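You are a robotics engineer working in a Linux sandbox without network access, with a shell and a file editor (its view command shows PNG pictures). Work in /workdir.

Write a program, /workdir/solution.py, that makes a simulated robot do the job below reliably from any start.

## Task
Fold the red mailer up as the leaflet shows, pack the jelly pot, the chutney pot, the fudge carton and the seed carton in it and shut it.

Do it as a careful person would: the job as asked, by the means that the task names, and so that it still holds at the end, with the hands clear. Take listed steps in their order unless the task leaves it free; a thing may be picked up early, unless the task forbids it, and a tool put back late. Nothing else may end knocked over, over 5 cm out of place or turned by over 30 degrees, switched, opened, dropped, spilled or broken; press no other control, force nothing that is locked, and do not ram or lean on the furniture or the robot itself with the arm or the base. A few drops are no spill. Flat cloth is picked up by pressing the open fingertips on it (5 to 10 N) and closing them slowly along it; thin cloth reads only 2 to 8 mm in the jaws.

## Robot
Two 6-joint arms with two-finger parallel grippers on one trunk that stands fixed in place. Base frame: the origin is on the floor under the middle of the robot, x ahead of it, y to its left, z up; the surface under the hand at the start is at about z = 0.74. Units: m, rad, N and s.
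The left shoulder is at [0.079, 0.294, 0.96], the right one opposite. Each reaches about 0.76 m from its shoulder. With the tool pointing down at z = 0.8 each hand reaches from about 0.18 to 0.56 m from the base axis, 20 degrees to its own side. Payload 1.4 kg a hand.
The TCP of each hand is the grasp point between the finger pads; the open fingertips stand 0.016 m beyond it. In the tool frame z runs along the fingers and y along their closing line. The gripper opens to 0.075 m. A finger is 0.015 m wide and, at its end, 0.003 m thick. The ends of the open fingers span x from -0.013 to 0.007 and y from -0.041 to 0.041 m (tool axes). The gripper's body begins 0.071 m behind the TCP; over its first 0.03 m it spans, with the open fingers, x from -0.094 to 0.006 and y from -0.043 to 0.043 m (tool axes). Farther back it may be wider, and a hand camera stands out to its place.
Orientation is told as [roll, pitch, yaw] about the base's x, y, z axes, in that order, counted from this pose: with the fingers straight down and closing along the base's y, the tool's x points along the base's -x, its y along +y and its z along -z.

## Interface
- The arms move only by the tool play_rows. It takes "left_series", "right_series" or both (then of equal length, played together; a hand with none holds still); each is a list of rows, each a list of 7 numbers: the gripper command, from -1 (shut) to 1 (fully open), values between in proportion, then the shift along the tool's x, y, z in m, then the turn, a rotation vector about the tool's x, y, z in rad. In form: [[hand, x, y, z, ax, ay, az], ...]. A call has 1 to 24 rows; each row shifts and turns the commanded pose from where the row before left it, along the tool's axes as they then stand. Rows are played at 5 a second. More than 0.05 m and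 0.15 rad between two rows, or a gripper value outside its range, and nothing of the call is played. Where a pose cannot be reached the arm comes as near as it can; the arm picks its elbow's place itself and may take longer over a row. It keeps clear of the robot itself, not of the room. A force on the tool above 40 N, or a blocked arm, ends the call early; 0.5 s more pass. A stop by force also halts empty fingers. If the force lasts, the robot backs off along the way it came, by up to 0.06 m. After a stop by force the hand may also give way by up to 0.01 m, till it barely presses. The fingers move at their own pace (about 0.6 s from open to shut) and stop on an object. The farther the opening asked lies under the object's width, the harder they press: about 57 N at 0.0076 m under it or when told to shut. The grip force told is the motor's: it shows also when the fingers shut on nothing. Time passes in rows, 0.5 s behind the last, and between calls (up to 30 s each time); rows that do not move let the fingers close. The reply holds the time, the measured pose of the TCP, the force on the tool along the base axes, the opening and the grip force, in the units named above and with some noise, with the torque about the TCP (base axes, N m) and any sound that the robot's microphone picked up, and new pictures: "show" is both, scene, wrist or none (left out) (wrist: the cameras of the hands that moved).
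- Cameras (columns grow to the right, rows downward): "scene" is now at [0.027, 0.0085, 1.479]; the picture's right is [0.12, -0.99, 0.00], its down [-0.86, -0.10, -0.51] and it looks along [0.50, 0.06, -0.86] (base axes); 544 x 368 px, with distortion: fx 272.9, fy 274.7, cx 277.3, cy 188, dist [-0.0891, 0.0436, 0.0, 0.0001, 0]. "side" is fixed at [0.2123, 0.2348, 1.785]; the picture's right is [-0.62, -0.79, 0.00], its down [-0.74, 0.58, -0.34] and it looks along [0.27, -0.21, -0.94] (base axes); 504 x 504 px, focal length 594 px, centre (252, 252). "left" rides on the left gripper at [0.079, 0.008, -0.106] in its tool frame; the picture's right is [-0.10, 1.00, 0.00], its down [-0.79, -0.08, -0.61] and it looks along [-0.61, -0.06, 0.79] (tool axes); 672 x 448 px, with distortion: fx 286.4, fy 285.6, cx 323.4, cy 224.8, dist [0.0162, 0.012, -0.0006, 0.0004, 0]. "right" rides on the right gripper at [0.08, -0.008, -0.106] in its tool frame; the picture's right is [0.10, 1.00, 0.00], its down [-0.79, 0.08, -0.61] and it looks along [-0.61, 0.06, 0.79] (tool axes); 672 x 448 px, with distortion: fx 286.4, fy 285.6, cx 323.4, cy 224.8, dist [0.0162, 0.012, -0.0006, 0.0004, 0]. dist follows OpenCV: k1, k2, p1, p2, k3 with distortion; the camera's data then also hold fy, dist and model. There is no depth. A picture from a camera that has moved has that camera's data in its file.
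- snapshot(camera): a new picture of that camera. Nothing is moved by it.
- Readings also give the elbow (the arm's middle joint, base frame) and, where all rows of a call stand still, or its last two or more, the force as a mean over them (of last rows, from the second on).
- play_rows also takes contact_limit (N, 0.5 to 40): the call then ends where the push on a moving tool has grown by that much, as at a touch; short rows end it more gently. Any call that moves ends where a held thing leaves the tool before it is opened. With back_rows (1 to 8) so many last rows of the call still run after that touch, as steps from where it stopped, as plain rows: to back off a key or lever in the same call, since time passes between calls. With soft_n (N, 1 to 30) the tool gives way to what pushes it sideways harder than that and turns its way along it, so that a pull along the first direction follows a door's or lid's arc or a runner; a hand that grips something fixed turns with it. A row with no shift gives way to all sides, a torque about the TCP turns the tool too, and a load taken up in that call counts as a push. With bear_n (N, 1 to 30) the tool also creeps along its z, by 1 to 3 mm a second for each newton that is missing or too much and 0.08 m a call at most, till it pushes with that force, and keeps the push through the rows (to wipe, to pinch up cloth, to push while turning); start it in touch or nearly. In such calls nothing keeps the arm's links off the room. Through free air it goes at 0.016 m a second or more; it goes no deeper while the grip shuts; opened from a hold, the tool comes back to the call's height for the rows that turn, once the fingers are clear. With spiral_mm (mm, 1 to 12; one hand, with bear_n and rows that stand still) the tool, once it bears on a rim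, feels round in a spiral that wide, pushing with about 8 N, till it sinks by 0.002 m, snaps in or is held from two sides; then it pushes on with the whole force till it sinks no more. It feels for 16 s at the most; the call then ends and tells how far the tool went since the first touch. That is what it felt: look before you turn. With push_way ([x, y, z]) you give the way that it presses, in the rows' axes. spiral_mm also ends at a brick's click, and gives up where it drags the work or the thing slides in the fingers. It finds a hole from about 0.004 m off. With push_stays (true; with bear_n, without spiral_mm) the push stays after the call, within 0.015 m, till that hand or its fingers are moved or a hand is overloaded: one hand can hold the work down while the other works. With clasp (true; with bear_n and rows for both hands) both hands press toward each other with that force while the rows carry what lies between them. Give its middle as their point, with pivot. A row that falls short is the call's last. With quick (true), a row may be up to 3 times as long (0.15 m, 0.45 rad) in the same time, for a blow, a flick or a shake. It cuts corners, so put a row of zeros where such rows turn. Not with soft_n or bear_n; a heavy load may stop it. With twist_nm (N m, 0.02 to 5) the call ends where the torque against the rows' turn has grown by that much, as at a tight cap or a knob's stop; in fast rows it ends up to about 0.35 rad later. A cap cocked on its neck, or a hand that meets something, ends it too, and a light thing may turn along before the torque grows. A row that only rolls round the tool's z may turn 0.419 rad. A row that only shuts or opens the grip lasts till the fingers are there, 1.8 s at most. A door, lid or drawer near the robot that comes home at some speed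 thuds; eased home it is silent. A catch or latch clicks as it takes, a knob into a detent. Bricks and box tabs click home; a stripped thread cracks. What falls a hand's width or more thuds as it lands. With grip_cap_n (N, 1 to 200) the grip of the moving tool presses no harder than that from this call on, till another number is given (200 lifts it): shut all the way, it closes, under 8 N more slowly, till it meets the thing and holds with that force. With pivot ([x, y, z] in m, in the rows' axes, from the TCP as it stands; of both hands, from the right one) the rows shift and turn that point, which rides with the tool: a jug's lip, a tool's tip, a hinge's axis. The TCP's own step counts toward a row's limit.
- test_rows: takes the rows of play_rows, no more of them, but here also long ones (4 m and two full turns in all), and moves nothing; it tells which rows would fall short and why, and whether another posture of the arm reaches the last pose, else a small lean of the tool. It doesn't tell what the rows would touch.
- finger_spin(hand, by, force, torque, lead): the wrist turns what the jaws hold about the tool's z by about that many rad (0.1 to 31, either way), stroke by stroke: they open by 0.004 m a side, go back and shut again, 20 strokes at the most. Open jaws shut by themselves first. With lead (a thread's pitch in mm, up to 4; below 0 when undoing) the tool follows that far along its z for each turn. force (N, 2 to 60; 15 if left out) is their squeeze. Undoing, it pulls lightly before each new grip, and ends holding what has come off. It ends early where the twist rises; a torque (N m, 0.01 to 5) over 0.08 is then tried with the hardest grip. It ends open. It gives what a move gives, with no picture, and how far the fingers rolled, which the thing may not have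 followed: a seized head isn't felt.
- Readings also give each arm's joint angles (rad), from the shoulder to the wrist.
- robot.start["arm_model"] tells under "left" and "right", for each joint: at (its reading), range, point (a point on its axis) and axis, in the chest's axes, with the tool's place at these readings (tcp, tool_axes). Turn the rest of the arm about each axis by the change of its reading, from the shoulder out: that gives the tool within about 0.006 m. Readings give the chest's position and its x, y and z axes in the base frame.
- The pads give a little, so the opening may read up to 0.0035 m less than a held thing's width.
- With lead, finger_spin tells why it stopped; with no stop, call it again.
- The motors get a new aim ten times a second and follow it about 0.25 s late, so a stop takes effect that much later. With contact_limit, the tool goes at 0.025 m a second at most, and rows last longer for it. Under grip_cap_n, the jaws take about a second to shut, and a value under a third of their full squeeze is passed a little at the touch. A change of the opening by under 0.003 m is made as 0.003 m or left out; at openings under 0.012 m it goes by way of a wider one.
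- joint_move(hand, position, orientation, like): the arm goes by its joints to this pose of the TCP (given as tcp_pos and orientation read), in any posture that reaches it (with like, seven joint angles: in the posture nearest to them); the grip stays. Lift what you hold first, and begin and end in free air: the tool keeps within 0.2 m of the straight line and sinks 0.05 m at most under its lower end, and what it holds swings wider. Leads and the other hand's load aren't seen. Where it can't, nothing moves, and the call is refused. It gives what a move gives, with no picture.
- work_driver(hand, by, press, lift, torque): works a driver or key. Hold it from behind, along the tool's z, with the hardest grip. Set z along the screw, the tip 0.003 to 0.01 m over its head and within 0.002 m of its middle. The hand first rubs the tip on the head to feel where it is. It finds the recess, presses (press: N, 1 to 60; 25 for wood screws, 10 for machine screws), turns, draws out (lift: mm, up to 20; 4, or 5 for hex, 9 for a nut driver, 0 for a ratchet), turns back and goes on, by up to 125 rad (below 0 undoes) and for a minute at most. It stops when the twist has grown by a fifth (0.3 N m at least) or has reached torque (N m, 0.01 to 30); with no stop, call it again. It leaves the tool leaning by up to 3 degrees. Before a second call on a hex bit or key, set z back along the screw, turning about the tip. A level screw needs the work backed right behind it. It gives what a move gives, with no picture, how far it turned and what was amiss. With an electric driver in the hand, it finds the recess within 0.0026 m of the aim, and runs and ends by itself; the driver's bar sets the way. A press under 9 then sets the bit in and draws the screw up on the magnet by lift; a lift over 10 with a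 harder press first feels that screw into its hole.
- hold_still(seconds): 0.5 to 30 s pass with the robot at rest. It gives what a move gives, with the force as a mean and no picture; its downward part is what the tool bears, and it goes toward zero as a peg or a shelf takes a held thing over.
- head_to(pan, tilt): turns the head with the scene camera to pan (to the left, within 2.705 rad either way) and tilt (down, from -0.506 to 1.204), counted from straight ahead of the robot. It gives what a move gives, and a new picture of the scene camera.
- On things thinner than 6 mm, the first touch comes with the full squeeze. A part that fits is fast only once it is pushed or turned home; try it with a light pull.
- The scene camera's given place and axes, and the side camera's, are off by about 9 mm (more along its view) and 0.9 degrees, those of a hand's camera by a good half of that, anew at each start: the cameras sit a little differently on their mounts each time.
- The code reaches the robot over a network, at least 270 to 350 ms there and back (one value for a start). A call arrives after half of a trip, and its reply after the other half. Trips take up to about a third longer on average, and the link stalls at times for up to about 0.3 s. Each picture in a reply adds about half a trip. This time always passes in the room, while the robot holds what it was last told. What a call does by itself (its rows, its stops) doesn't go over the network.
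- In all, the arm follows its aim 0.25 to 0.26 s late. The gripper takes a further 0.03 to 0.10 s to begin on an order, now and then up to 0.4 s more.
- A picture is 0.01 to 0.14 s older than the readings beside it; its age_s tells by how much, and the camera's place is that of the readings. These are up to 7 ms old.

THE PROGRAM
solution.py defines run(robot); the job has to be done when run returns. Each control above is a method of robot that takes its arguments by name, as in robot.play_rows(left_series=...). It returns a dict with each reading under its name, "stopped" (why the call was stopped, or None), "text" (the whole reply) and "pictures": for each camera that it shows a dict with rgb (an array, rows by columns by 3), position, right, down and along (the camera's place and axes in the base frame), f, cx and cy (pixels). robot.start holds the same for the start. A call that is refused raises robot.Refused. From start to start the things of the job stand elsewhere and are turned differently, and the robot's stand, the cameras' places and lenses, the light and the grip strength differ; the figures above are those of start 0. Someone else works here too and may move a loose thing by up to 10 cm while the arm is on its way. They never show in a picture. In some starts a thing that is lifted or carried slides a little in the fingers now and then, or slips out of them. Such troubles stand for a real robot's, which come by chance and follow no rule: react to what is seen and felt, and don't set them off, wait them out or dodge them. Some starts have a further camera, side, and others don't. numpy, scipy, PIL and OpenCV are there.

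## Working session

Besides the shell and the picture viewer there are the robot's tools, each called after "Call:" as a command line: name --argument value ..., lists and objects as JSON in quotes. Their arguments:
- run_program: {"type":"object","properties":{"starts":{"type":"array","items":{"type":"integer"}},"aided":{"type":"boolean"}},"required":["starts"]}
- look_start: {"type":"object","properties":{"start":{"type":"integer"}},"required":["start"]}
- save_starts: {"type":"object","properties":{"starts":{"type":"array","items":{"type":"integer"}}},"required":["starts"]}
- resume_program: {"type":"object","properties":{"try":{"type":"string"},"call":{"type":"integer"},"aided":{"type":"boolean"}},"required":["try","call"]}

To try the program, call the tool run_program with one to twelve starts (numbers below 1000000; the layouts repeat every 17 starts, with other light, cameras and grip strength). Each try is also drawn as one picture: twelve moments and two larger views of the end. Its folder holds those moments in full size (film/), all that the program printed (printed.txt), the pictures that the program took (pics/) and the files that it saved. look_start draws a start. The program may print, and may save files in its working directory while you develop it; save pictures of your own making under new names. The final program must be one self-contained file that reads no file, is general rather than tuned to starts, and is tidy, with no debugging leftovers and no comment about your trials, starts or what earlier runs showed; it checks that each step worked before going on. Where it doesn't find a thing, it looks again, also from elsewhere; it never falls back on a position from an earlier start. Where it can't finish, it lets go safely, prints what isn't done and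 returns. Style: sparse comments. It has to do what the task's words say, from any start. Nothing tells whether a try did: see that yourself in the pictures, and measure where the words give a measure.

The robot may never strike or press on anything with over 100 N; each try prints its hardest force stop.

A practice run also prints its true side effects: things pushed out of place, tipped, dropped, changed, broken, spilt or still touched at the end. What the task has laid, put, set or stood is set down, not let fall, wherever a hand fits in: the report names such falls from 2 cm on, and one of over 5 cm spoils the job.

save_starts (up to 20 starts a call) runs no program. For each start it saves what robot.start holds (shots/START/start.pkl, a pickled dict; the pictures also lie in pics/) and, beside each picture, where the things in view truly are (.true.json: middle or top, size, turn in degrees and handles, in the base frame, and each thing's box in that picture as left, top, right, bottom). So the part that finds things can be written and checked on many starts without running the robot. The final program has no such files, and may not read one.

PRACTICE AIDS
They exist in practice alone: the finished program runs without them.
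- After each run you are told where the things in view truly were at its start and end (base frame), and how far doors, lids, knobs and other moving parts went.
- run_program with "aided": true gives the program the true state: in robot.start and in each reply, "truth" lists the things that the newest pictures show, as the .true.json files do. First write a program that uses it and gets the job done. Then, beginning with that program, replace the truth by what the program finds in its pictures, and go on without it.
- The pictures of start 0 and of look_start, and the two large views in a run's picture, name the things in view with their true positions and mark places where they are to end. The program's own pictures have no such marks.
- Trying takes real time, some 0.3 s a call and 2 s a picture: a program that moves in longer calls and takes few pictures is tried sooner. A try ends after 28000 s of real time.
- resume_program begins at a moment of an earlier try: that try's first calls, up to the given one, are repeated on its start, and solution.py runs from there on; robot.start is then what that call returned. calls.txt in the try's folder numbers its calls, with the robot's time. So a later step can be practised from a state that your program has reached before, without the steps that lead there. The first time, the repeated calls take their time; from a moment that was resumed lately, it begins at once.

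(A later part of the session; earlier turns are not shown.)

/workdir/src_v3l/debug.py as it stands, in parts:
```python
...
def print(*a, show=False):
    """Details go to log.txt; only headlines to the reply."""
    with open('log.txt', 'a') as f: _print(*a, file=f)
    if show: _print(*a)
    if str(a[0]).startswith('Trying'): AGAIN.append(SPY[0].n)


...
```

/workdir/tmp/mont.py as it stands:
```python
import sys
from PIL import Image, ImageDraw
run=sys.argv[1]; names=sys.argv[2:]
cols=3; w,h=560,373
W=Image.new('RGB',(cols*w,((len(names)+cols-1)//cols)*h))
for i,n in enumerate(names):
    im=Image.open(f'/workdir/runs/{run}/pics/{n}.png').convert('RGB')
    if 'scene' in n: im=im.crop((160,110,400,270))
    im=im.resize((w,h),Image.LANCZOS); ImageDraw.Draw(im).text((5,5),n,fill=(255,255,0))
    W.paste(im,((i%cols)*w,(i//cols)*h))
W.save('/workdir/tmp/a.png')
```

Call:
run_program --starts '[389,390,407,384,385,386,387,388,374,377]'

```text
start 389: the program ran to its end; ended at 1006 s after 503 calls; force stops 0; side effects: none; picture: runs/101_start389/film.png
truly, at the start (base frame, m): red mailer middle [0.394, -0.038, 0.741], turned -124.0 degrees; jelly pot middle [0.569, 0.276, 0.756], turned -89.0 degrees; red mailer inside top [0.398, -0.041, 0.743], turned -124.0 degrees; chutney pot middle [0.314, 0.293, 0.756], turned -172.0 degrees; fudge carton middle [0.368, -0.449, 0.75], turned 143.0 degrees; seed carton middle [0.373, -0.29, 0.749], turned -180.0 degrees; red mailer right back ear middle [0.395, -0.191, 0.741], turned to 0.0 degrees (shut 90.0, open 0.0); red mailer right outer wall middle [0.32, -0.148, 0.741], turned to -0.0 degrees (shut 90.0, open 0.0); red mailer right wall top middle [0.302, -0.175, 0.741], turned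 to 0.0 degrees (shut 90.0, open 0.0); red mailer right inner wall middle [0.284, -0.201, 0.741], turned to 0.0 degrees (shut 90.0, open 0.0); red mailer left front ear middle [0.393, 0.115, 0.741], turned to -0.0 degrees (shut 90.0, open 0.0); red mailer front wall middle [0.322, 0.011, 0.741], turned to 0.0 degrees (shut 90.0, open 0.0); red mailer right lid wing middle [0.476, -0.231, 0.741], turned to 0.0 degrees (shut 90.0, open 0.0); red mailer right front ear middle [0.252, -0.094, 0.741], turned to -0.0 degrees (shut 90.0, open 0.0); red mailer back wall middle [0.467, -0.088, 0.741], turned to -0.0 degrees (shut 90.0, open 0.0); red mailer left outer wall middle [0.469, 0.071, 0.741], turned to -0.0 degrees (shut 90.0, open 0.0)
truly, at the end (base frame, m): red mailer middle [0.402, 0.009, 0.741], turned -90.0 degrees; jelly pot middle [0.523, 0.457, 0.756], turned -67.0 degrees; red mailer inside top [0.406, 0.009, 0.743], turned -90.0 degrees; chutney pot middle [0.401, 0.457, 0.756], turned -146.0 degrees; fudge carton middle [0.368, -0.449, 0.75], turned 143.0 degrees; seed carton middle [0.477, -0.443, 0.749], turned 161.0 degrees; red mailer left inner wall middle [0.4, 0.206, 0.742], turned to -0.0 degrees (shut 90.0, open 0.0); red mailer right inner wall middle [0.403, -0.188, 0.742], turned to -0.0 degrees (shut 90.0, open 0.0)
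truly, parts that move: red mailer right back ear turns from 90 (shut) to 0 (open) degrees: 0 at the start, -5.2 to 150 on the way, 71.1 at the end; red mailer right outer wall turns from 90 (shut) to 0 (open) degrees: -0 at the start, -0 to 1.3 on the way, 0.4 at the end; red mailer right wall top turns from 90 (shut) to 0 (open) degrees: 0 at the start, 0 to 0 on the way, -0 at the end; red mailer right inner wall turns from 90 (shut) to 0 (open) degrees: 0 at the start, 0 to 0 on the way, -0 at the end; red mailer left front ear turns from 90 (shut) to 0 (open) degrees: -0 at the start, -27.9 to 166.1 on the way, 97.9 at the end; red mailer front wall turns from 90 (shut) to 0 (open) degrees: 0 at the start, 0 to 146.5 on the way, 87.8 at the end; red mailer right lid wing turns from 90 (shut) to 0 (open) degrees: 0 at the start, -1.9 to 0.3 on the way, -1.4 at the end; red mailer right front ear turns from 90 (shut) to 0 (open) degrees: -0 at the start, -27.9 to 169.9 on the way, 100.2 at the end
Trying again: the lid does not lean back
Trying again: the right hand finds no free way
Trying again: the right hand finds no free way
Trying again: the right hand finds no free way
Trying again: the right hand finds no free way
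Trying again: the right hand finds no free way
Trying again: the right hand finds no free way
Trying again: the right hand finds no free way
Stopped: a side wall does not lock. Not done: fold the side walls; pack the goods; fold the wings and the tuck flap; shut the lid.

start 390: the program ran to its end; ended at 1515 s after 787 calls; force stops 0; side effects: none; picture: runs/101_start390/film.png
truly, at the start (base frame, m): red mailer middle [0.3, -0.002, 0.741], turned -103.0 degrees; jelly pot middle [0.243, 0.371, 0.756], turned -172.0 degrees; red mailer inside top [0.304, -0.003, 0.743], turned -103.0 degrees; chutney pot middle [0.375, 0.451, 0.756], turned -66.0 degrees; fudge carton middle [0.273, -0.36, 0.75], turned 88.0 degrees; seed carton middle [0.381, -0.274, 0.749], turned 69.0 degrees; red mailer right outer wall middle [0.271, -0.131, 0.741], turned to -0.0 degrees (shut 90.0, open 0.0); red mailer right back ear middle [0.357, -0.144, 0.741], turned to 0.0 degrees (shut 90.0, open 0.0); red mailer right wall top middle [0.263, -0.163, 0.741], turned to 0.0 degrees (shut 90.0, open 0.0); red mailer right inner wall middle [0.256, -0.194, 0.741], turned to 0.0 degrees (shut 90.0, open 0.0); red mailer back wall middle [0.386, -0.021, 0.741], turned to -0.0 degrees (shut 90.0, open 0.0); red mailer right front ear middle [0.187, -0.106, 0.741], turned to -0.0 degrees (shut 90.0, open 0.0); red mailer right lid wing middle [0.446, -0.151, 0.741], turned to 0.0 degrees (shut 90.0, open 0.0); red mailer left front ear middle [0.243, 0.14, 0.741], turned to -0.0 degrees (shut 90.0, open 0.0); red mailer left wall top middle [0.336, 0.159, 0.741], turned to 0.0 degrees (shut 90.0, open 0.0); red mailer left inner wall middle [0.343, 0.19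, 0.741], turned to 0.0 degrees (shut 90.0, open 0.0)
truly, at the end (base frame, m): red mailer middle [0.403, -0.009, 0.741], turned -88.0 degrees; jelly pot middle [0.431, 0.035, 0.759], turned -116.0 degrees; red mailer inside top [0.407, -0.009, 0.743], turned -88.0 degrees; chutney pot middle [0.386, 0.042, 0.759], turned -92.0 degrees; fudge carton middle [0.405, -0.011, 0.753], turned -178.0 degrees; seed carton middle [0.413, -0.061, 0.752], turned 1.0 degrees; dolly peg middle [0.281, -0.916, 0.748], turned -92.0 degrees
truly, parts that move: red mailer right outer wall turns from 90 (shut) to 0 (open) degrees: -0 at the start, -0 to 90.4 on the way, 89.5 at the end; red mailer right back ear turns from 90 (shut) to 0 (open) degrees: 0 at the start, -6.3 to 151.1 on the way, 89.5 at the end; red mailer right wall top turns from 90 (shut) to 0 (open) degrees: 0 at the start, 0 to 99.3 on the way, 93 at the end; red mailer right inner wall turns from 90 (shut) to 0 (open) degrees: 0 at the start, 0 to 108.9 on the way, 86.3 at the end; red mailer back wall turns from 90 (shut) to 0 (open) degrees: -0 at the start, -0 to 138.7 on the way, 91.3 at the end; red mailer right front ear turns from 90 (shut) to 0 (open) degrees: -0 at the start, -27.2 to 169.9 on the way, 89.5 at the end; red mailer right lid wing turns from 90 (shut) to 0 (open) degrees: 0 at the start, 0 to 164.4 on the way, 96.4 at the end; red mailer left front ear turns from 90 (shut) to 0 (open) degrees: -0 at the start, -27.2 to 167.3 on the way, 89.5 at the end
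Trying again: the seed carton is no longer where it was
Trying again: out of reach
The mailer is folded, packed and shut.

start 407: the program ran to its end; ended at 1502 s after 786 calls; force stops 0; side effects: none; picture: runs/101_start407/film.png
truly, at the start (base frame, m): red mailer middle [0.3, -0.002, 0.741], turned -103.0 degrees; jelly pot middle [0.243, 0.371, 0.756], turned -172.0 degrees; red mailer inside top [0.304, -0.003, 0.743], turned -103.0 degrees; chutney pot middle [0.375, 0.451, 0.756], turned -66.0 degrees; fudge carton middle [0.273, -0.36, 0.75], turned 88.0 degrees; seed carton middle [0.381, -0.274, 0.749], turned 69.0 degrees; red mailer left wall top middle [0.336, 0.159, 0.741], turned to 0.0 degrees (shut 90.0, open 0.0); red mailer left inner wall middle [0.343, 0.19, 0.741], turned to 0.0 degrees (shut 90.0, open 0.0); red mailer left outer wall middle [0.329, 0.127, 0.741], turned to -0.0 degrees (shut 90.0, open 0.0); red mailer right outer wall middle [0.271, -0.131, 0.741], turned to -0.0 degrees (shut 90.0, open 0.0); red mailer right back ear middle [0.357, -0.144, 0.741], turned to 0.0 degrees (shut 90.0, open 0.0); red mailer right wall top middle [0.263, -0.163, 0.741], turned to 0.0 degrees (shut 90.0, open 0.0); red mailer left back ear middle [0.412, 0.102, 0.741], turned to 0.0 degrees (shut 90.0, open 0.0); red mailer right inner wall middle [0.256, -0.194, 0.741], turned to 0.0 degrees (shut 90.0, open 0.0); red mailer back wall middle [0.386, -0.021, 0.741], turned to -0.0 degrees (shut 90.0, open 0.0); red mailer left front ear middle [0.243, 0.14, 0.741], turned to -0.0 degrees (shut 90.0, open 0.0)
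truly, at the end (base frame, m): red mailer middle [0.419, 0.011, 0.741], turned -87.0 degrees; jelly pot middle [0.444, 0.059, 0.759], turned 177.0 degrees; red mailer inside top [0.423, 0.011, 0.743], turned -87.0 degrees; chutney pot middle [0.399, 0.061, 0.759], turned -91.0 degrees; fudge carton middle [0.42, 0.01, 0.753], turned -177.0 degrees; seed carton middle [0.423, -0.043, 0.752], turned 1.0 degrees; dolly peg middle [0.281, -0.916, 0.748], turned -92.0 degrees
truly, parts that move: red mailer left wall top turns from 90 (shut) to 0 (open) degrees: 0 at the start, -0.1 to 98.9 on the way, 90.8 at the end; red mailer left inner wall turns from 90 (shut) to 0 (open) degrees: 0 at the start, 0 to 109.2 on the way, 88.5 at the end; red mailer left outer wall turns from 90 (shut) to 0 (open) degrees: -0 at the start, -0 to 90.4 on the way, 89.5 at the end; red mailer right outer wall turns from 90 (shut) to 0 (open) degrees: -0 at the start, -0 to 90.4 on the way, 89.5 at the end; red mailer right back ear turns from 90 (shut) to 0 (open) degrees: 0 at the start, -5.4 to 151.4 on the way, 89.5 at the end; red mailer right wall top turns from 90 (shut) to 0 (open) degrees: 0 at the start, -0.1 to 99.1 on the way, 92.1 at the end; red mailer left back ear turns from 90 (shut) to 0 (open) degrees: 0 at the start, -5.4 to 149.6 on the way, 89.5 at the end; red mailer right inner wall turns from 90 (shut) to 0 (open) degrees: 0 at the start, 0 to 107.1 on the way, 87.2 at the end
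Trying again: out of reach
The mailer is folded, packed and shut.

start 384: the program ran to its end; ended at 1393 s after 740 calls; force stops 0; side effects: none; picture: runs/101_start384/film.png
truly, at the start (base frame, m): red mailer middle [0.437, -0.013, 0.741], turned 50.0 degrees; jelly pot middle [0.406, 0.418, 0.756], turned 8.0 degrees; red mailer inside top [0.434, -0.01, 0.743], turned 50.0 degrees; chutney pot middle [0.604, 0.245, 0.756], turned -125.0 degrees; fudge carton middle [0.552, -0.2, 0.75], turned -102.0 degrees; seed carton middle [0.404, -0.371, 0.749], turned 85.0 degrees; red mailer left wall top middle [0.331, -0.14, 0.741], turned to 0.0 degrees (shut 90.0, open 0.0); red mailer left outer wall middle [0.352, -0.115, 0.741], turned to -0.0 degrees (shut 90.0, open 0.0); red mailer left inner wall middle [0.311, -0.164, 0.741], turned to 0.0 degrees (shut 90.0, open 0.0); red mailer left back ear middle [0.289, -0.054, 0.741], turned to 0.0 degrees (shut 90.0, open 0.0); red mailer left front ear middle [0.423, -0.165, 0.741], turned to -0.0 degrees (shut 90.0, open 0.0); red mailer left lid wing middle [0.229, 0.013, 0.741], turned to 0.0 degrees (shut 90.0, open 0.0); red mailer back wall middle [0.369, 0.044, 0.741], turned to -0.0 degrees (shut 90.0, open 0.0); red mailer tuck flap middle [0.239, 0.152, 0.741], turned to -0.0 degrees (shut 90.0, open 0.0); red mailer lid middle [0.303, 0.099, 0.741], turned to -0.0 degrees (shut 90.0, open 0.0); red mailer right lid wing middle [0.375, 0.187, 0.741], turned to 0.0 degrees (shut 90.0, open 0.0)
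truly, at the end (base frame, m): red mailer middle [0.42, -0.003, 0.741], turned -87.0 degrees; jelly pot middle [0.445, 0.045, 0.759], turned -10.0 degrees; red mailer inside top [0.424, -0.003, 0.743], turned -87.0 degrees; chutney pot middle [0.4, 0.049, 0.759], turned -117.0 degrees; fudge carton middle [0.423, 0.0, 0.753], turned 180.0 degrees; seed carton middle [0.425, -0.055, 0.752], turned -179.0 degrees
truly, parts that move: red mailer left wall top turns from 90 (shut) to 0 (open) degrees: 0 at the start, 0 to 99 on the way, 91.9 at the end; red mailer left outer wall turns from 90 (shut) to 0 (open) degrees: -0 at the start, -0 to 90.4 on the way, 89.5 at the end; red mailer left inner wall turns from 90 (shut) to 0 (open) degrees: 0 at the start, 0 to 109.2 on the way, 87.4 at the end; red mailer left back ear turns from 90 (shut) to 0 (open) degrees: 0 at the start, -7 to 150.6 on the way, 89.5 at the end; red mailer left front ear turns from 90 (shut) to 0 (open) degrees: -0 at the start, -22.3 to 168.7 on the way, 89.5 at the end; red mailer left lid wing turns from 90 (shut) to 0 (open) degrees: 0 at the start, 0 to 170.2 on the way, 99 at the end; red mailer back wall turns from 90 (shut) to 0 (open) degrees: -0 at the start, -0 to 139.3 on the way, 91.2 at the end; red mailer tuck flap turns from 90 (shut) to 0 (open) degrees: -0 at the start, -2.4 to 116.4 on the way, 88.5 at the end
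The mailer is folded, packed and shut.

start 385: the program ran to its end; ended at 1486 s after 758 calls; force stops 0; side effects: none; picture: runs/101_start385/film.png
truly, at the start (base frame, m): red mailer middle [0.336, 0.114, 0.741], turned -88.0 degrees; jelly pot middle [0.248, 0.305, 0.756], turned -34.0 degrees; red mailer inside top [0.34, 0.114, 0.743], turned -88.0 degrees; chutney pot middle [0.571, 0.255, 0.756], turned -123.0 degrees; fudge carton middle [0.343, -0.198, 0.75], turned 40.0 degrees; seed carton middle [0.302, -0.301, 0.749], turned -172.0 degrees; red mailer right front ear middle [0.254, -0.015, 0.741], turned to -0.0 degrees (shut 90.0, open 0.0); red mailer left back ear middle [0.418, 0.244, 0.741], turned to 0.0 degrees (shut 90.0, open 0.0); red mailer left outer wall middle [0.331, 0.247, 0.741], turned to -0.0 degrees (shut 90.0, open 0.0); red mailer left wall top middle [0.33, 0.279, 0.741], turned to 0.0 degrees (shut 90.0, open 0.0); red mailer right wall top middle [0.342, -0.05, 0.741], turned to 0.0 degrees (shut 90.0, open 0.0); red mailer left inner wall middle [0.328, 0.311, 0.741], turned to 0.0 degrees (shut 90.0, open 0.0); red mailer right outer wall middle [0.341, -0.018, 0.741], turned to -0.0 degrees (shut 90.0, open 0.0); red mailer right inner wall middle [0.344, -0.082, 0.741], turned to 0.0 degrees (shut 90.0, open 0.0); red mailer left front ear middle [0.244, 0.237, 0.741], turned to -0.0 degrees (shut 90.0, open 0.0); red mailer left lid wing middle [0.507, 0.234, 0.741], turned to 0.0 degrees (shut 90.0, open 0.0)
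truly, at the end (base frame, m): red mailer middle [0.382, -0.021, 0.741], turned -84.0 degrees; jelly pot middle [0.403, 0.027, 0.759], turned -52.0 degrees; red mailer inside top [0.386, -0.021, 0.743], turned -84.0 degrees; chutney pot middle [0.359, 0.03, 0.759], turned -112.0 degrees; fudge carton middle [0.381, -0.023, 0.753], turned 6.0 degrees; seed carton middle [0.386, -0.073, 0.752], turned -175.0 degrees
truly, parts that move: red mailer right front ear turns from 90 (shut) to 0 (open) degrees: -0 at the start, -27.3 to 166.3 on the way, 89.5 at the end; red mailer left back ear turns from 90 (shut) to 0 (open) degrees: 0 at the start, -6.7 to 149.6 on the way, 89.5 at the end; red mailer left outer wall turns from 90 (shut) to 0 (open) degrees: -0 at the start, -0 to 90.3 on the way, 89.5 at the end; red mailer left wall top turns from 90 (shut) to 0 (open) degrees: 0 at the start, 0 to 98.9 on the way, 92 at the end; red mailer right wall top turns from 90 (shut) to 0 (open) degrees: 0 at the start, 0 to 99.1 on the way, 91.7 at the end; red mailer left inner wall turns from 90 (shut) to 0 (open) degrees: 0 at the start, 0 to 109 on the way, 87.3 at the end; red mailer right outer wall turns from 90 (shut) to 0 (open) degrees: -0 at the start, -0 to 90.4 on the way, 89.5 at the end; red mailer right inner wall turns from 90 (shut) to 0 (open) degrees: 0 at the start, 0 to 108.1 on the way, 87.6 at the end
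The mailer is folded, packed and shut.

start 386: the program ran to its end; ended at 1386 s after 751 calls; force stops 0; side effects: none; picture: runs/101_start386/film.png
truly, at the start (base frame, m): red mailer middle [0.317, 0.119, 0.741], turned -105.0 degrees; jelly pot middle [0.342, 0.572, 0.756], turned 47.0 degrees; red mailer inside top [0.321, 0.118, 0.743], turned -105.0 degrees; chutney pot middle [0.319, 0.477, 0.756], turned -28.0 degrees; fudge carton middle [0.293, -0.172, 0.75], turned -124.0 degrees; seed carton middle [0.414, -0.138, 0.749], turned -97.0 degrees; red mailer right outer wall middle [0.282, -0.009, 0.741], turned to -0.0 degrees (shut 90.0, open 0.0); red mailer right wall top middle [0.273, -0.04, 0.741], turned to 0.0 degrees (shut 90.0, open 0.0); red mailer left front ear middle [0.267, 0.263, 0.741], turned to -0.0 degrees (shut 90.0, open 0.0); red mailer right inner wall middle [0.265, -0.071, 0.741], turned to 0.0 degrees (shut 90.0, open 0.0); red mailer right front ear middle [0.2, 0.02, 0.741], turned to -0.0 degrees (shut 90.0, open 0.0); red mailer right back ear middle [0.367, -0.026, 0.741], turned to 0.0 degrees (shut 90.0, open 0.0); red mailer left wall top middle [0.361, 0.278, 0.741], turned to 0.0 degrees (shut 90.0, open 0.0); red mailer left outer wall middle [0.352, 0.247, 0.741], turned to -0.0 degrees (shut 90.0, open 0.0); red mailer left inner wall middle [0.369, 0.308, 0.741], turned to 0.0 degrees (shut 90.0, open 0.0); red mailer front wall middle [0.232, 0.142, 0.741], turned to 0.0 degrees (shut 90.0, open 0.0)
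truly, at the end (base frame, m): red mailer middle [0.4, -0.005, 0.741], turned -85.0 degrees; jelly pot middle [0.428, 0.041, 0.759], turned 10.0 degrees; chutney pot middle [0.383, 0.045, 0.759], turned -73.0 degrees; fudge carton middle [0.398, -0.007, 0.753], turned -176.0 degrees; dolly peg middle [0.231, -0.916, 0.748], turned -92.0 degrees
truly, parts that move: red mailer right outer wall turns from 90 (shut) to 0 (open) degrees: -0 at the start, -0 to 90.1 on the way, 89.5 at the end; red mailer right wall top turns from 90 (shut) to 0 (open) degrees: 0 at the start, 0 to 98.5 on the way, 93.1 at the end; red mailer left front ear turns from 90 (shut) to 0 (open) degrees: -0 at the start, -27.9 to 165 on the way, 89.5 at the end; red mailer right inner wall turns from 90 (shut) to 0 (open) degrees: 0 at the start, 0 to 109.5 on the way, 86.2 at the end; red mailer right front ear turns from 90 (shut) to 0 (open) degrees: -0 at the start, -27.9 to 169.5 on the way, 89.5 at the end; red mailer right back ear turns from 90 (shut) to 0 (open) degrees: 0 at the start, -9.1 to 152 on the way, 89.5 at the end; red mailer left wall top turns from 90 (shut) to 0 (open) degrees: 0 at the start, 0 to 98.7 on the way, 92 at the end; red mailer left outer wall turns from 90 (shut) to 0 (open) degrees: -0 at the start, -0 to 90.4 on the way, 89.5 at the end
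Trying again: stopped in row 3 (right hand): the held thing left the tool
The mailer is folded, packed and shut.

start 387: the program ran to its end; ended at 1435 s after 747 calls; force stops 0; side effects: none; picture: runs/101_start387/film.png
truly, at the start (base frame, m): red mailer middle [0.439, -0.123, 0.741], turned -133.0 degrees; jelly pot middle [0.378, 0.131, 0.756], turned 4.0 degrees; red mailer inside top [0.442, -0.126, 0.743], turned -133.0 degrees; chutney pot middle [0.608, 0.267, 0.756], turned -154.0 degrees; fudge carton middle [0.437, -0.521, 0.75], turned -129.0 degrees; seed carton middle [0.508, -0.425, 0.749], turned 116.0 degrees; red mailer right back ear middle [0.417, -0.275, 0.741], turned to 0.0 degrees (shut 90.0, open 0.0); red mailer right inner wall middle [0.306, -0.268, 0.741], turned to 0.0 degrees (shut 90.0, open 0.0); red mailer right wall top middle [0.327, -0.245, 0.741], turned to 0.0 degrees (shut 90.0, open 0.0); red mailer right outer wall middle [0.349, -0.221, 0.741], turned to -0.0 degrees (shut 90.0, open 0.0); red mailer right lid wing middle [0.491, -0.326, 0.741], turned to 0.0 degrees (shut 90.0, open 0.0); red mailer right front ear middle [0.29, -0.157, 0.741], turned to -0.0 degrees (shut 90.0, open 0.0); red mailer back wall middle [0.504, -0.183, 0.741], turned to -0.0 degrees (shut 90.0, open 0.0); red mailer lid middle [0.567, -0.242, 0.741], turned to -0.0 degrees (shut 90.0, open 0.0); red mailer tuck flap middle [0.628, -0.298, 0.741], turned to -0.0 degrees (shut 90.0, open 0.0); red mailer front wall middle [0.375, -0.064, 0.741], turned to 0.0 degrees (shut 90.0, open 0.0)
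truly, at the end (base frame, m): red mailer middle [0.379, -0.012, 0.741], turned -86.0 degrees; jelly pot middle [0.41, 0.035, 0.759], turned 37.0 degrees; red mailer inside top [0.383, -0.011, 0.743], turned -86.0 degrees; chutney pot middle [0.354, 0.037, 0.759], turned -144.0 degrees; fudge carton middle [0.386, -0.011, 0.753], turned 2.0 degrees; seed carton middle [0.387, -0.065, 0.752], turned -179.0 degrees
truly, parts that move: red mailer right back ear turns from 90 (shut) to 0 (open) degrees: 0 at the start, -6.8 to 148.4 on the way, 89.5 at the end; red mailer right inner wall turns from 90 (shut) to 0 (open) degrees: 0 at the start, 0 to 108.8 on the way, 86.3 at the end; red mailer right wall top turns from 90 (shut) to 0 (open) degrees: 0 at the start, 0 to 98.5 on the way, 92.9 at the end; red mailer right outer wall turns from 90 (shut) to 0 (open) degrees: -0 at the start, -0 to 90 on the way, 89.5 at the end; red mailer right lid wing turns from 90 (shut) to 0 (open) degrees: 0 at the start, 0 to 162.3 on the way, 95.2 at the end; red mailer right front ear turns from 90 (shut) to 0 (open) degrees: -0 at the start, -26.7 to 165.4 on the way, 89.5 at the end; red mailer back wall turns from 90 (shut) to 0 (open) degrees: -0 at the start, -0 to 139 on the way, 91.2 at the end; red mailer lid turns from 90 (shut) to 0 (open) degrees: -0 at the start, -37.8 to 91.1 on the way, 90.9 at the end
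The mailer is folded, packed and shut.

start 388: the program ran to its end; ended at 1521 s after 798 calls; force stops 0; side effects: none; picture: runs/101_start388/film.png
truly, at the start (base frame, m): red mailer middle [0.342, 0.012, 0.741], turned -85.0 degrees; jelly pot middle [0.488, 0.517, 0.756], turned -53.0 degrees; red mailer inside top [0.346, 0.012, 0.743], turned -85.0 degrees; chutney pot middle [0.26, 0.367, 0.756], turned 62.0 degrees; fudge carton middle [0.232, -0.222, 0.75], turned 9.0 degrees; seed carton middle [0.521, -0.237, 0.749], turned 57.0 degrees; red mailer front wall middle [0.254, 0.004, 0.741], turned to 0.0 degrees (shut 90.0, open 0.0); red mailer right front ear middle [0.266, -0.121, 0.741], turned to -0.0 degrees (shut 90.0, open 0.0); red mailer right outer wall middle [0.353, -0.12, 0.741], turned to -0.0 degrees (shut 90.0, open 0.0); red mailer right wall top middle [0.356, -0.153, 0.741], turned to 0.0 degrees (shut 90.0, open 0.0); red mailer right inner wall middle [0.359, -0.184, 0.741], turned to 0.0 degrees (shut 90.0, open 0.0); red mailer back wall middle [0.43, 0.019, 0.741], turned to -0.0 degrees (shut 90.0, open 0.0); red mailer right back ear middle [0.439, -0.106, 0.741], turned to 0.0 degrees (shut 90.0, open 0.0); red mailer left front ear middle [0.244, 0.13, 0.741], turned to -0.0 degrees (shut 90.0, open 0.0); red mailer left wall top middle [0.327, 0.176, 0.741], turned to 0.0 degrees (shut 90.0, open 0.0); red mailer left inner wall middle [0.325, 0.208, 0.741], turned to 0.0 degrees (shut 90.0, open 0.0)
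truly, at the end (base frame, m): red mailer middle [0.411, 0.0, 0.741], turned -82.0 degrees; jelly pot middle [0.437, 0.055, 0.759], turned -69.0 degrees; fudge carton middle [0.421, 0.007, 0.753], turned 7.0 degrees; seed carton middle [0.423, -0.053, 0.752], turned 8.0 degrees; dolly peg middle [0.281, -0.916, 0.748], turned -92.0 degrees
truly, parts that move: red mailer front wall turns from 90 (shut) to 0 (open) degrees: 0 at the start, 0 to 146.6 on the way, 89.3 at the end; red mailer right front ear turns from 90 (shut) to 0 (open) degrees: -0 at the start, -27.9 to 169.8 on the way, 89.5 at the end; red mailer right outer wall turns from 90 (shut) to 0 (open) degrees: -0 at the start, -0 to 90.1 on the way, 89.5 at the end; red mailer right wall top turns from 90 (shut) to 0 (open) degrees: 0 at the start, 0 to 98.4 on the way, 92.9 at the end; red mailer right inner wall turns from 90 (shut) to 0 (open) degrees: 0 at the start, 0 to 108.8 on the way, 86.4 at the end; red mailer back wall turns from 90 (shut) to 0 (open) degrees: -0 at the start, -0.1 to 139.3 on the way, 91.1 at the end; red mailer right back ear turns from 90 (shut) to 0 (open) degrees: 0 at the start, -6.9 to 151 on the way, 89.5 at the end; red mailer left front ear turns from 90 (shut) to 0 (open) degrees: -0 at the start, -27.9 to 165.7 on the way, 89.5 at the end
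Trying again: the chutney pot is no longer where it was
The mailer is folded, packed and shut.

start 374: the program ran to its end; ended at 1535 s after 795 calls; force stops 0; side effects: none; picture: runs/101_start374/film.png
truly, at the start (base frame, m): red mailer middle [0.458, 0.014, 0.741], turned 86.0 degrees; jelly pot middle [0.567, 0.356, 0.756], turned -75.0 degrees; red mailer inside top [0.454, 0.014, 0.743], turned 86.0 degrees; chutney pot middle [0.376, 0.307, 0.756], turned 141.0 degrees; fudge carton middle [0.553, -0.221, 0.75], turned -166.0 degrees; seed carton middle [0.343, -0.291, 0.749], turned -130.0 degrees; red mailer left lid wing middle [0.274, -0.086, 0.741], turned to 0.0 degrees (shut 90.0, open 0.0); red mailer left back ear middle [0.361, -0.105, 0.741], turned to 0.0 degrees (shut 90.0, open 0.0); red mailer lid middle [0.284, 0.027, 0.741], turned to -0.0 degrees (shut 90.0, open 0.0); red mailer back wall middle [0.37, 0.02, 0.741], turned to -0.0 degrees (shut 90.0, open 0.0); red mailer left outer wall middle [0.447, -0.118, 0.741], turned to -0.0 degrees (shut 90.0, open 0.0); red mailer left wall top middle [0.445, -0.151, 0.741], turned to 0.0 degrees (shut 90.0, open 0.0); red mailer left inner wall middle [0.442, -0.182, 0.741], turned to 0.0 degrees (shut 90.0, open 0.0); red mailer tuck flap middle [0.201, 0.033, 0.741], turned to -0.0 degrees (shut 90.0, open 0.0); red mailer left front ear middle [0.534, -0.119, 0.741], turned to -0.0 degrees (shut 90.0, open 0.0); red mailer right lid wing middle [0.291, 0.14, 0.741], turned to 0.0 degrees (shut 90.0, open 0.0)
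truly, at the end (base frame, m): red mailer middle [0.389, -0.001, 0.741], turned -85.0 degrees; jelly pot middle [0.419, 0.043, 0.759], turned -74.0 degrees; red mailer inside top [0.393, -0.001, 0.743], turned -85.0 degrees; chutney pot middle [0.368, 0.048, 0.759], turned 150.0 degrees; fudge carton middle [0.393, 0.0, 0.753], turned -175.0 degrees; seed carton middle [0.392, -0.054, 0.752], turned -176.0 degrees
truly, parts that move: red mailer left lid wing turns from 90 (shut) to 0 (open) degrees: 0 at the start, 0 to 162.4 on the way, 95.9 at the end; red mailer left back ear turns from 90 (shut) to 0 (open) degrees: 0 at the start, -6.7 to 150.5 on the way, 89.5 at the end; red mailer lid turns from 90 (shut) to 0 (open) degrees: -0 at the start, -39.2 to 91.1 on the way, 91.1 at the end; red mailer back wall turns from 90 (shut) to 0 (open) degrees: -0 at the start, -0.1 to 138.9 on the way, 91.2 at the end; red mailer left outer wall turns from 90 (shut) to 0 (open) degrees: -0 at the start, -0 to 90.4 on the way, 89.5 at the end; red mailer left wall top turns from 90 (shut) to 0 (open) degrees: 0 at the start, 0 to 98.5 on the way, 91.8 at the end; red mailer left inner wall turns from 90 (shut) to 0 (open) degrees: 0 at the start, 0 to 108.5 on the way, 87.5 at the end; red mailer tuck flap turns from 90 (shut) to 0 (open) degrees: -0 at the start, -2.5 to 133.4 on the way, 88.5 at the end
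Trying again: stopped in row 3 (left hand): the held thing left the tool
The mailer is folded, packed and shut.

start 377: the program ran to its end; ended at 1436 s after 753 calls; force stops 0; side effects: none; picture: runs/101_start377/film.png
truly, at the start (base frame, m): red mailer middle [0.35, -0.067, 0.741], turned 8.0 degrees; jelly pot middle [0.228, 0.238, 0.756], turned -139.0 degrees; red mailer inside top [0.35, -0.063, 0.743], turned 8.0 degrees; chutney pot middle [0.332, 0.264, 0.756], turned 80.0 degrees; fudge carton middle [0.351, -0.333, 0.75], turned -131.0 degrees; seed carton middle [0.438, -0.341, 0.749], turned -140.0 degrees; red mailer front wall middle [0.363, -0.154, 0.741], turned to 0.0 degrees (shut 90.0, open 0.0); red mailer left front ear middle [0.238, -0.17, 0.741], turned to -0.0 degrees (shut 90.0, open 0.0); red mailer left lid wing middle [0.213, 0.091, 0.741], turned to 0.0 degrees (shut 90.0, open 0.0); red mailer lid middle [0.325, 0.106, 0.741], turned to -0.0 degrees (shut 90.0, open 0.0); red mailer right front ear middle [0.487, -0.135, 0.741], turned to -0.0 degrees (shut 90.0, open 0.0); red mailer left back ear middle [0.213, 0.001, 0.741], turned to 0.0 degrees (shut 90.0, open 0.0); red mailer left outer wall middle [0.219, -0.086, 0.741], turned to -0.0 degrees (shut 90.0, open 0.0); red mailer back wall middle [0.338, 0.02, 0.741], turned to -0.0 degrees (shut 90.0, open 0.0); red mailer tuck flap middle [0.314, 0.188, 0.741], turned to -0.0 degrees (shut 90.0, open 0.0); red mailer left wall top middle [0.187, -0.09, 0.741], turned to -0.0 degrees (shut 90.0, open 0.0)
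truly, at the end (base frame, m): red mailer middle [0.413, 0.003, 0.741], turned -88.0 degrees; jelly pot middle [0.443, 0.052, 0.759], turned -168.0 degrees; red mailer inside top [0.417, 0.003, 0.743], turned -88.0 degrees; fudge carton middle [0.414, 0.003, 0.753], turned -178.0 degrees; seed carton middle [0.415, -0.049, 0.752], turned -179.0 degrees
truly, parts that move: red mailer front wall turns from 90 (shut) to 0 (open) degrees: 0 at the start, 0 to 147 on the way, 89.2 at the end; red mailer left front ear turns from 90 (shut) to 0 (open) degrees: -0 at the start, -28.4 to 165.2 on the way, 89.5 at the end; red mailer left lid wing turns from 90 (shut) to 0 (open) degrees: 0 at the start, 0 to 166.8 on the way, 96.5 at the end; red mailer lid turns from 90 (shut) to 0 (open) degrees: -0 at the start, -33.4 to 91.1 on the way, 91.1 at the end; red mailer right front ear turns from 90 (shut) to 0 (open) degrees: -0 at the start, -28.4 to 167.1 on the way, 89.5 at the end; red mailer left back ear turns from 90 (shut) to 0 (open) degrees: 0 at the start, -8.3 to 152.6 on the way, 89.5 at the end; red mailer left outer wall turns from 90 (shut) to 0 (open) degrees: -0 at the start, -0 to 90.4 on the way, 89.5 at the end; red mailer back wall turns from 90 (shut) to 0 (open) degrees: -0 at the start, -0.1 to 140 on the way, 91.2 at the end
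Trying again: the jelly pot is no longer where it was
The mailer is folded, packed and shut.
```

```bash
cd /workdir; python3 - <<E
L=[l.split() for l in open('/workdir/runs/101_start389/calls.txt')]
o=''
for i,l in enumerate(L):
    if 385<=int(l[0]): o+=(f" [{l[0]}]" if int(l[0])%5==0 else '')+f" {l[3][0]}{float(l[1])-float(L[i-1][1]):.1f}"
print(o)
E
ls runs/101_start389/pics | grep png | sort -n | tail -50 | tr '\n' ' '; cat mont.py
```

```text
 [385] p1.0 h5.8 p1.8 p2.1 s0.3 [390] s0.4 s0.5 p6.3 p1.0 p1.8 [395] p1.6 p5.0 s0.3 s0.5 p1.3 [400] p1.2 p1.5 p2.2 p2.5 s0.3 [405] s0.5 p6.6 p1.4 p3.0 h3.8 [410] p2.6 s0.4 s0.4 s0.5 p5.4 [415] p1.2 p2.2 p1.7 p1.2 p6.0 [420] p1.4 p10.7 p10.2 p8.5 s0.2 [425] p31.6 p1.4 p9.4 p4.1 s0.3 [430] s0.4 p1.4 p1.2 p1.4 p2.4 [435] p3.0 p1.5 p1.6 p1.6 p6.5 [440] p2.2 s0.3 p1.8 p9.1 p1.2 [445] p1.2 p1.3 p1.4 p1.4 s0.3 [450] p2.3 p9.1 p1.2 p1.2 p1.2 [455] p1.4 p1.5 s0.3 p2.2 p8.9 [460] p1.2 p1.3 p1.2 p1.4 p1.4 [465] s0.3 p2.3 p8.0 p1.2 p1.2 [470] p1.2 p1.4 p1.5 s0.3 p2.3 [475] p8.9 p1.2 p1.3 p1.2 p1.5 [480] p1.4 s0.3 p2.3 p8.7 p1.2 [485] p1.2 p1.2 p1.5 p1.4 s0.3 [490] p2.3 p7.0 p1.2 p1.2 p1.2 [495] p1.5 p1.4 s0.3 p2.1 p1.2 [500] p1.2 p1.2 p1.5 p1.4
278_scene.png 279_left.png 280_right.png 285_scene.png 286_right.png 299_scene.png 302_scene.png 303_left.png 309_scene.png 310_left.png 323_scene.png 324_left.png 325_right.png 338_scene.png 339_left.png 340_right.png 359_scene.png 360_left.png 361_right.png 367_scene.png 368_right.png 374_scene.png 375_right.png 388_scene.png 389_left.png 390_right.png 404_scene.png 405_left.png 406_right.png 423_scene.png 424_left.png 425_right.png 431_scene.png 432_right.png 438_scene.png 439_right.png 445_scene.png 446_left.png 447_right.png 459_scene.png 465_scene.png 466_right.png 477_scene.png 485_scene.png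 493_scene.png 501_scene.png 509_scene.png 517_scene.png 525_scene.png 533_scene.png import sys
from PIL import Image, ImageDraw
# mont.py out cols scale files...   (file may have :x0,y0,x1,y1 crop and/or @r rotate 180)
out,cols,sc=sys.argv[1],int(sys.argv[2]),float(sys.argv[3])
ims=[]
for f in sys.argv[4:]:
    rot=f.endswith('@r'); f=f[:-2] if rot else f
    n,*c=f.split(':')
    im=Image.open(n).convert('RGB')
    if c: im=im.crop(tuple(int(x) for x in c[0].split(',')))
    if rot: im=im.rotate(180)
    im=im.resize((int(im.width*sc),int(im.height*sc)),Image.LANCZOS)
    ImageDraw.Draw(im).text((3,3),n.split('/')[-1],fill='yellow'); ims.append(im)
w=max(i.width for i in ims);h=max(i.height for i in ims)
W=Image.new('RGB',(w*cols,h*((len(ims)+cols-1)//cols)))
for k,i in enumerate(ims): W.paste(i,((k%cols)*w,(k//cols)*h))
W.save(out)
```

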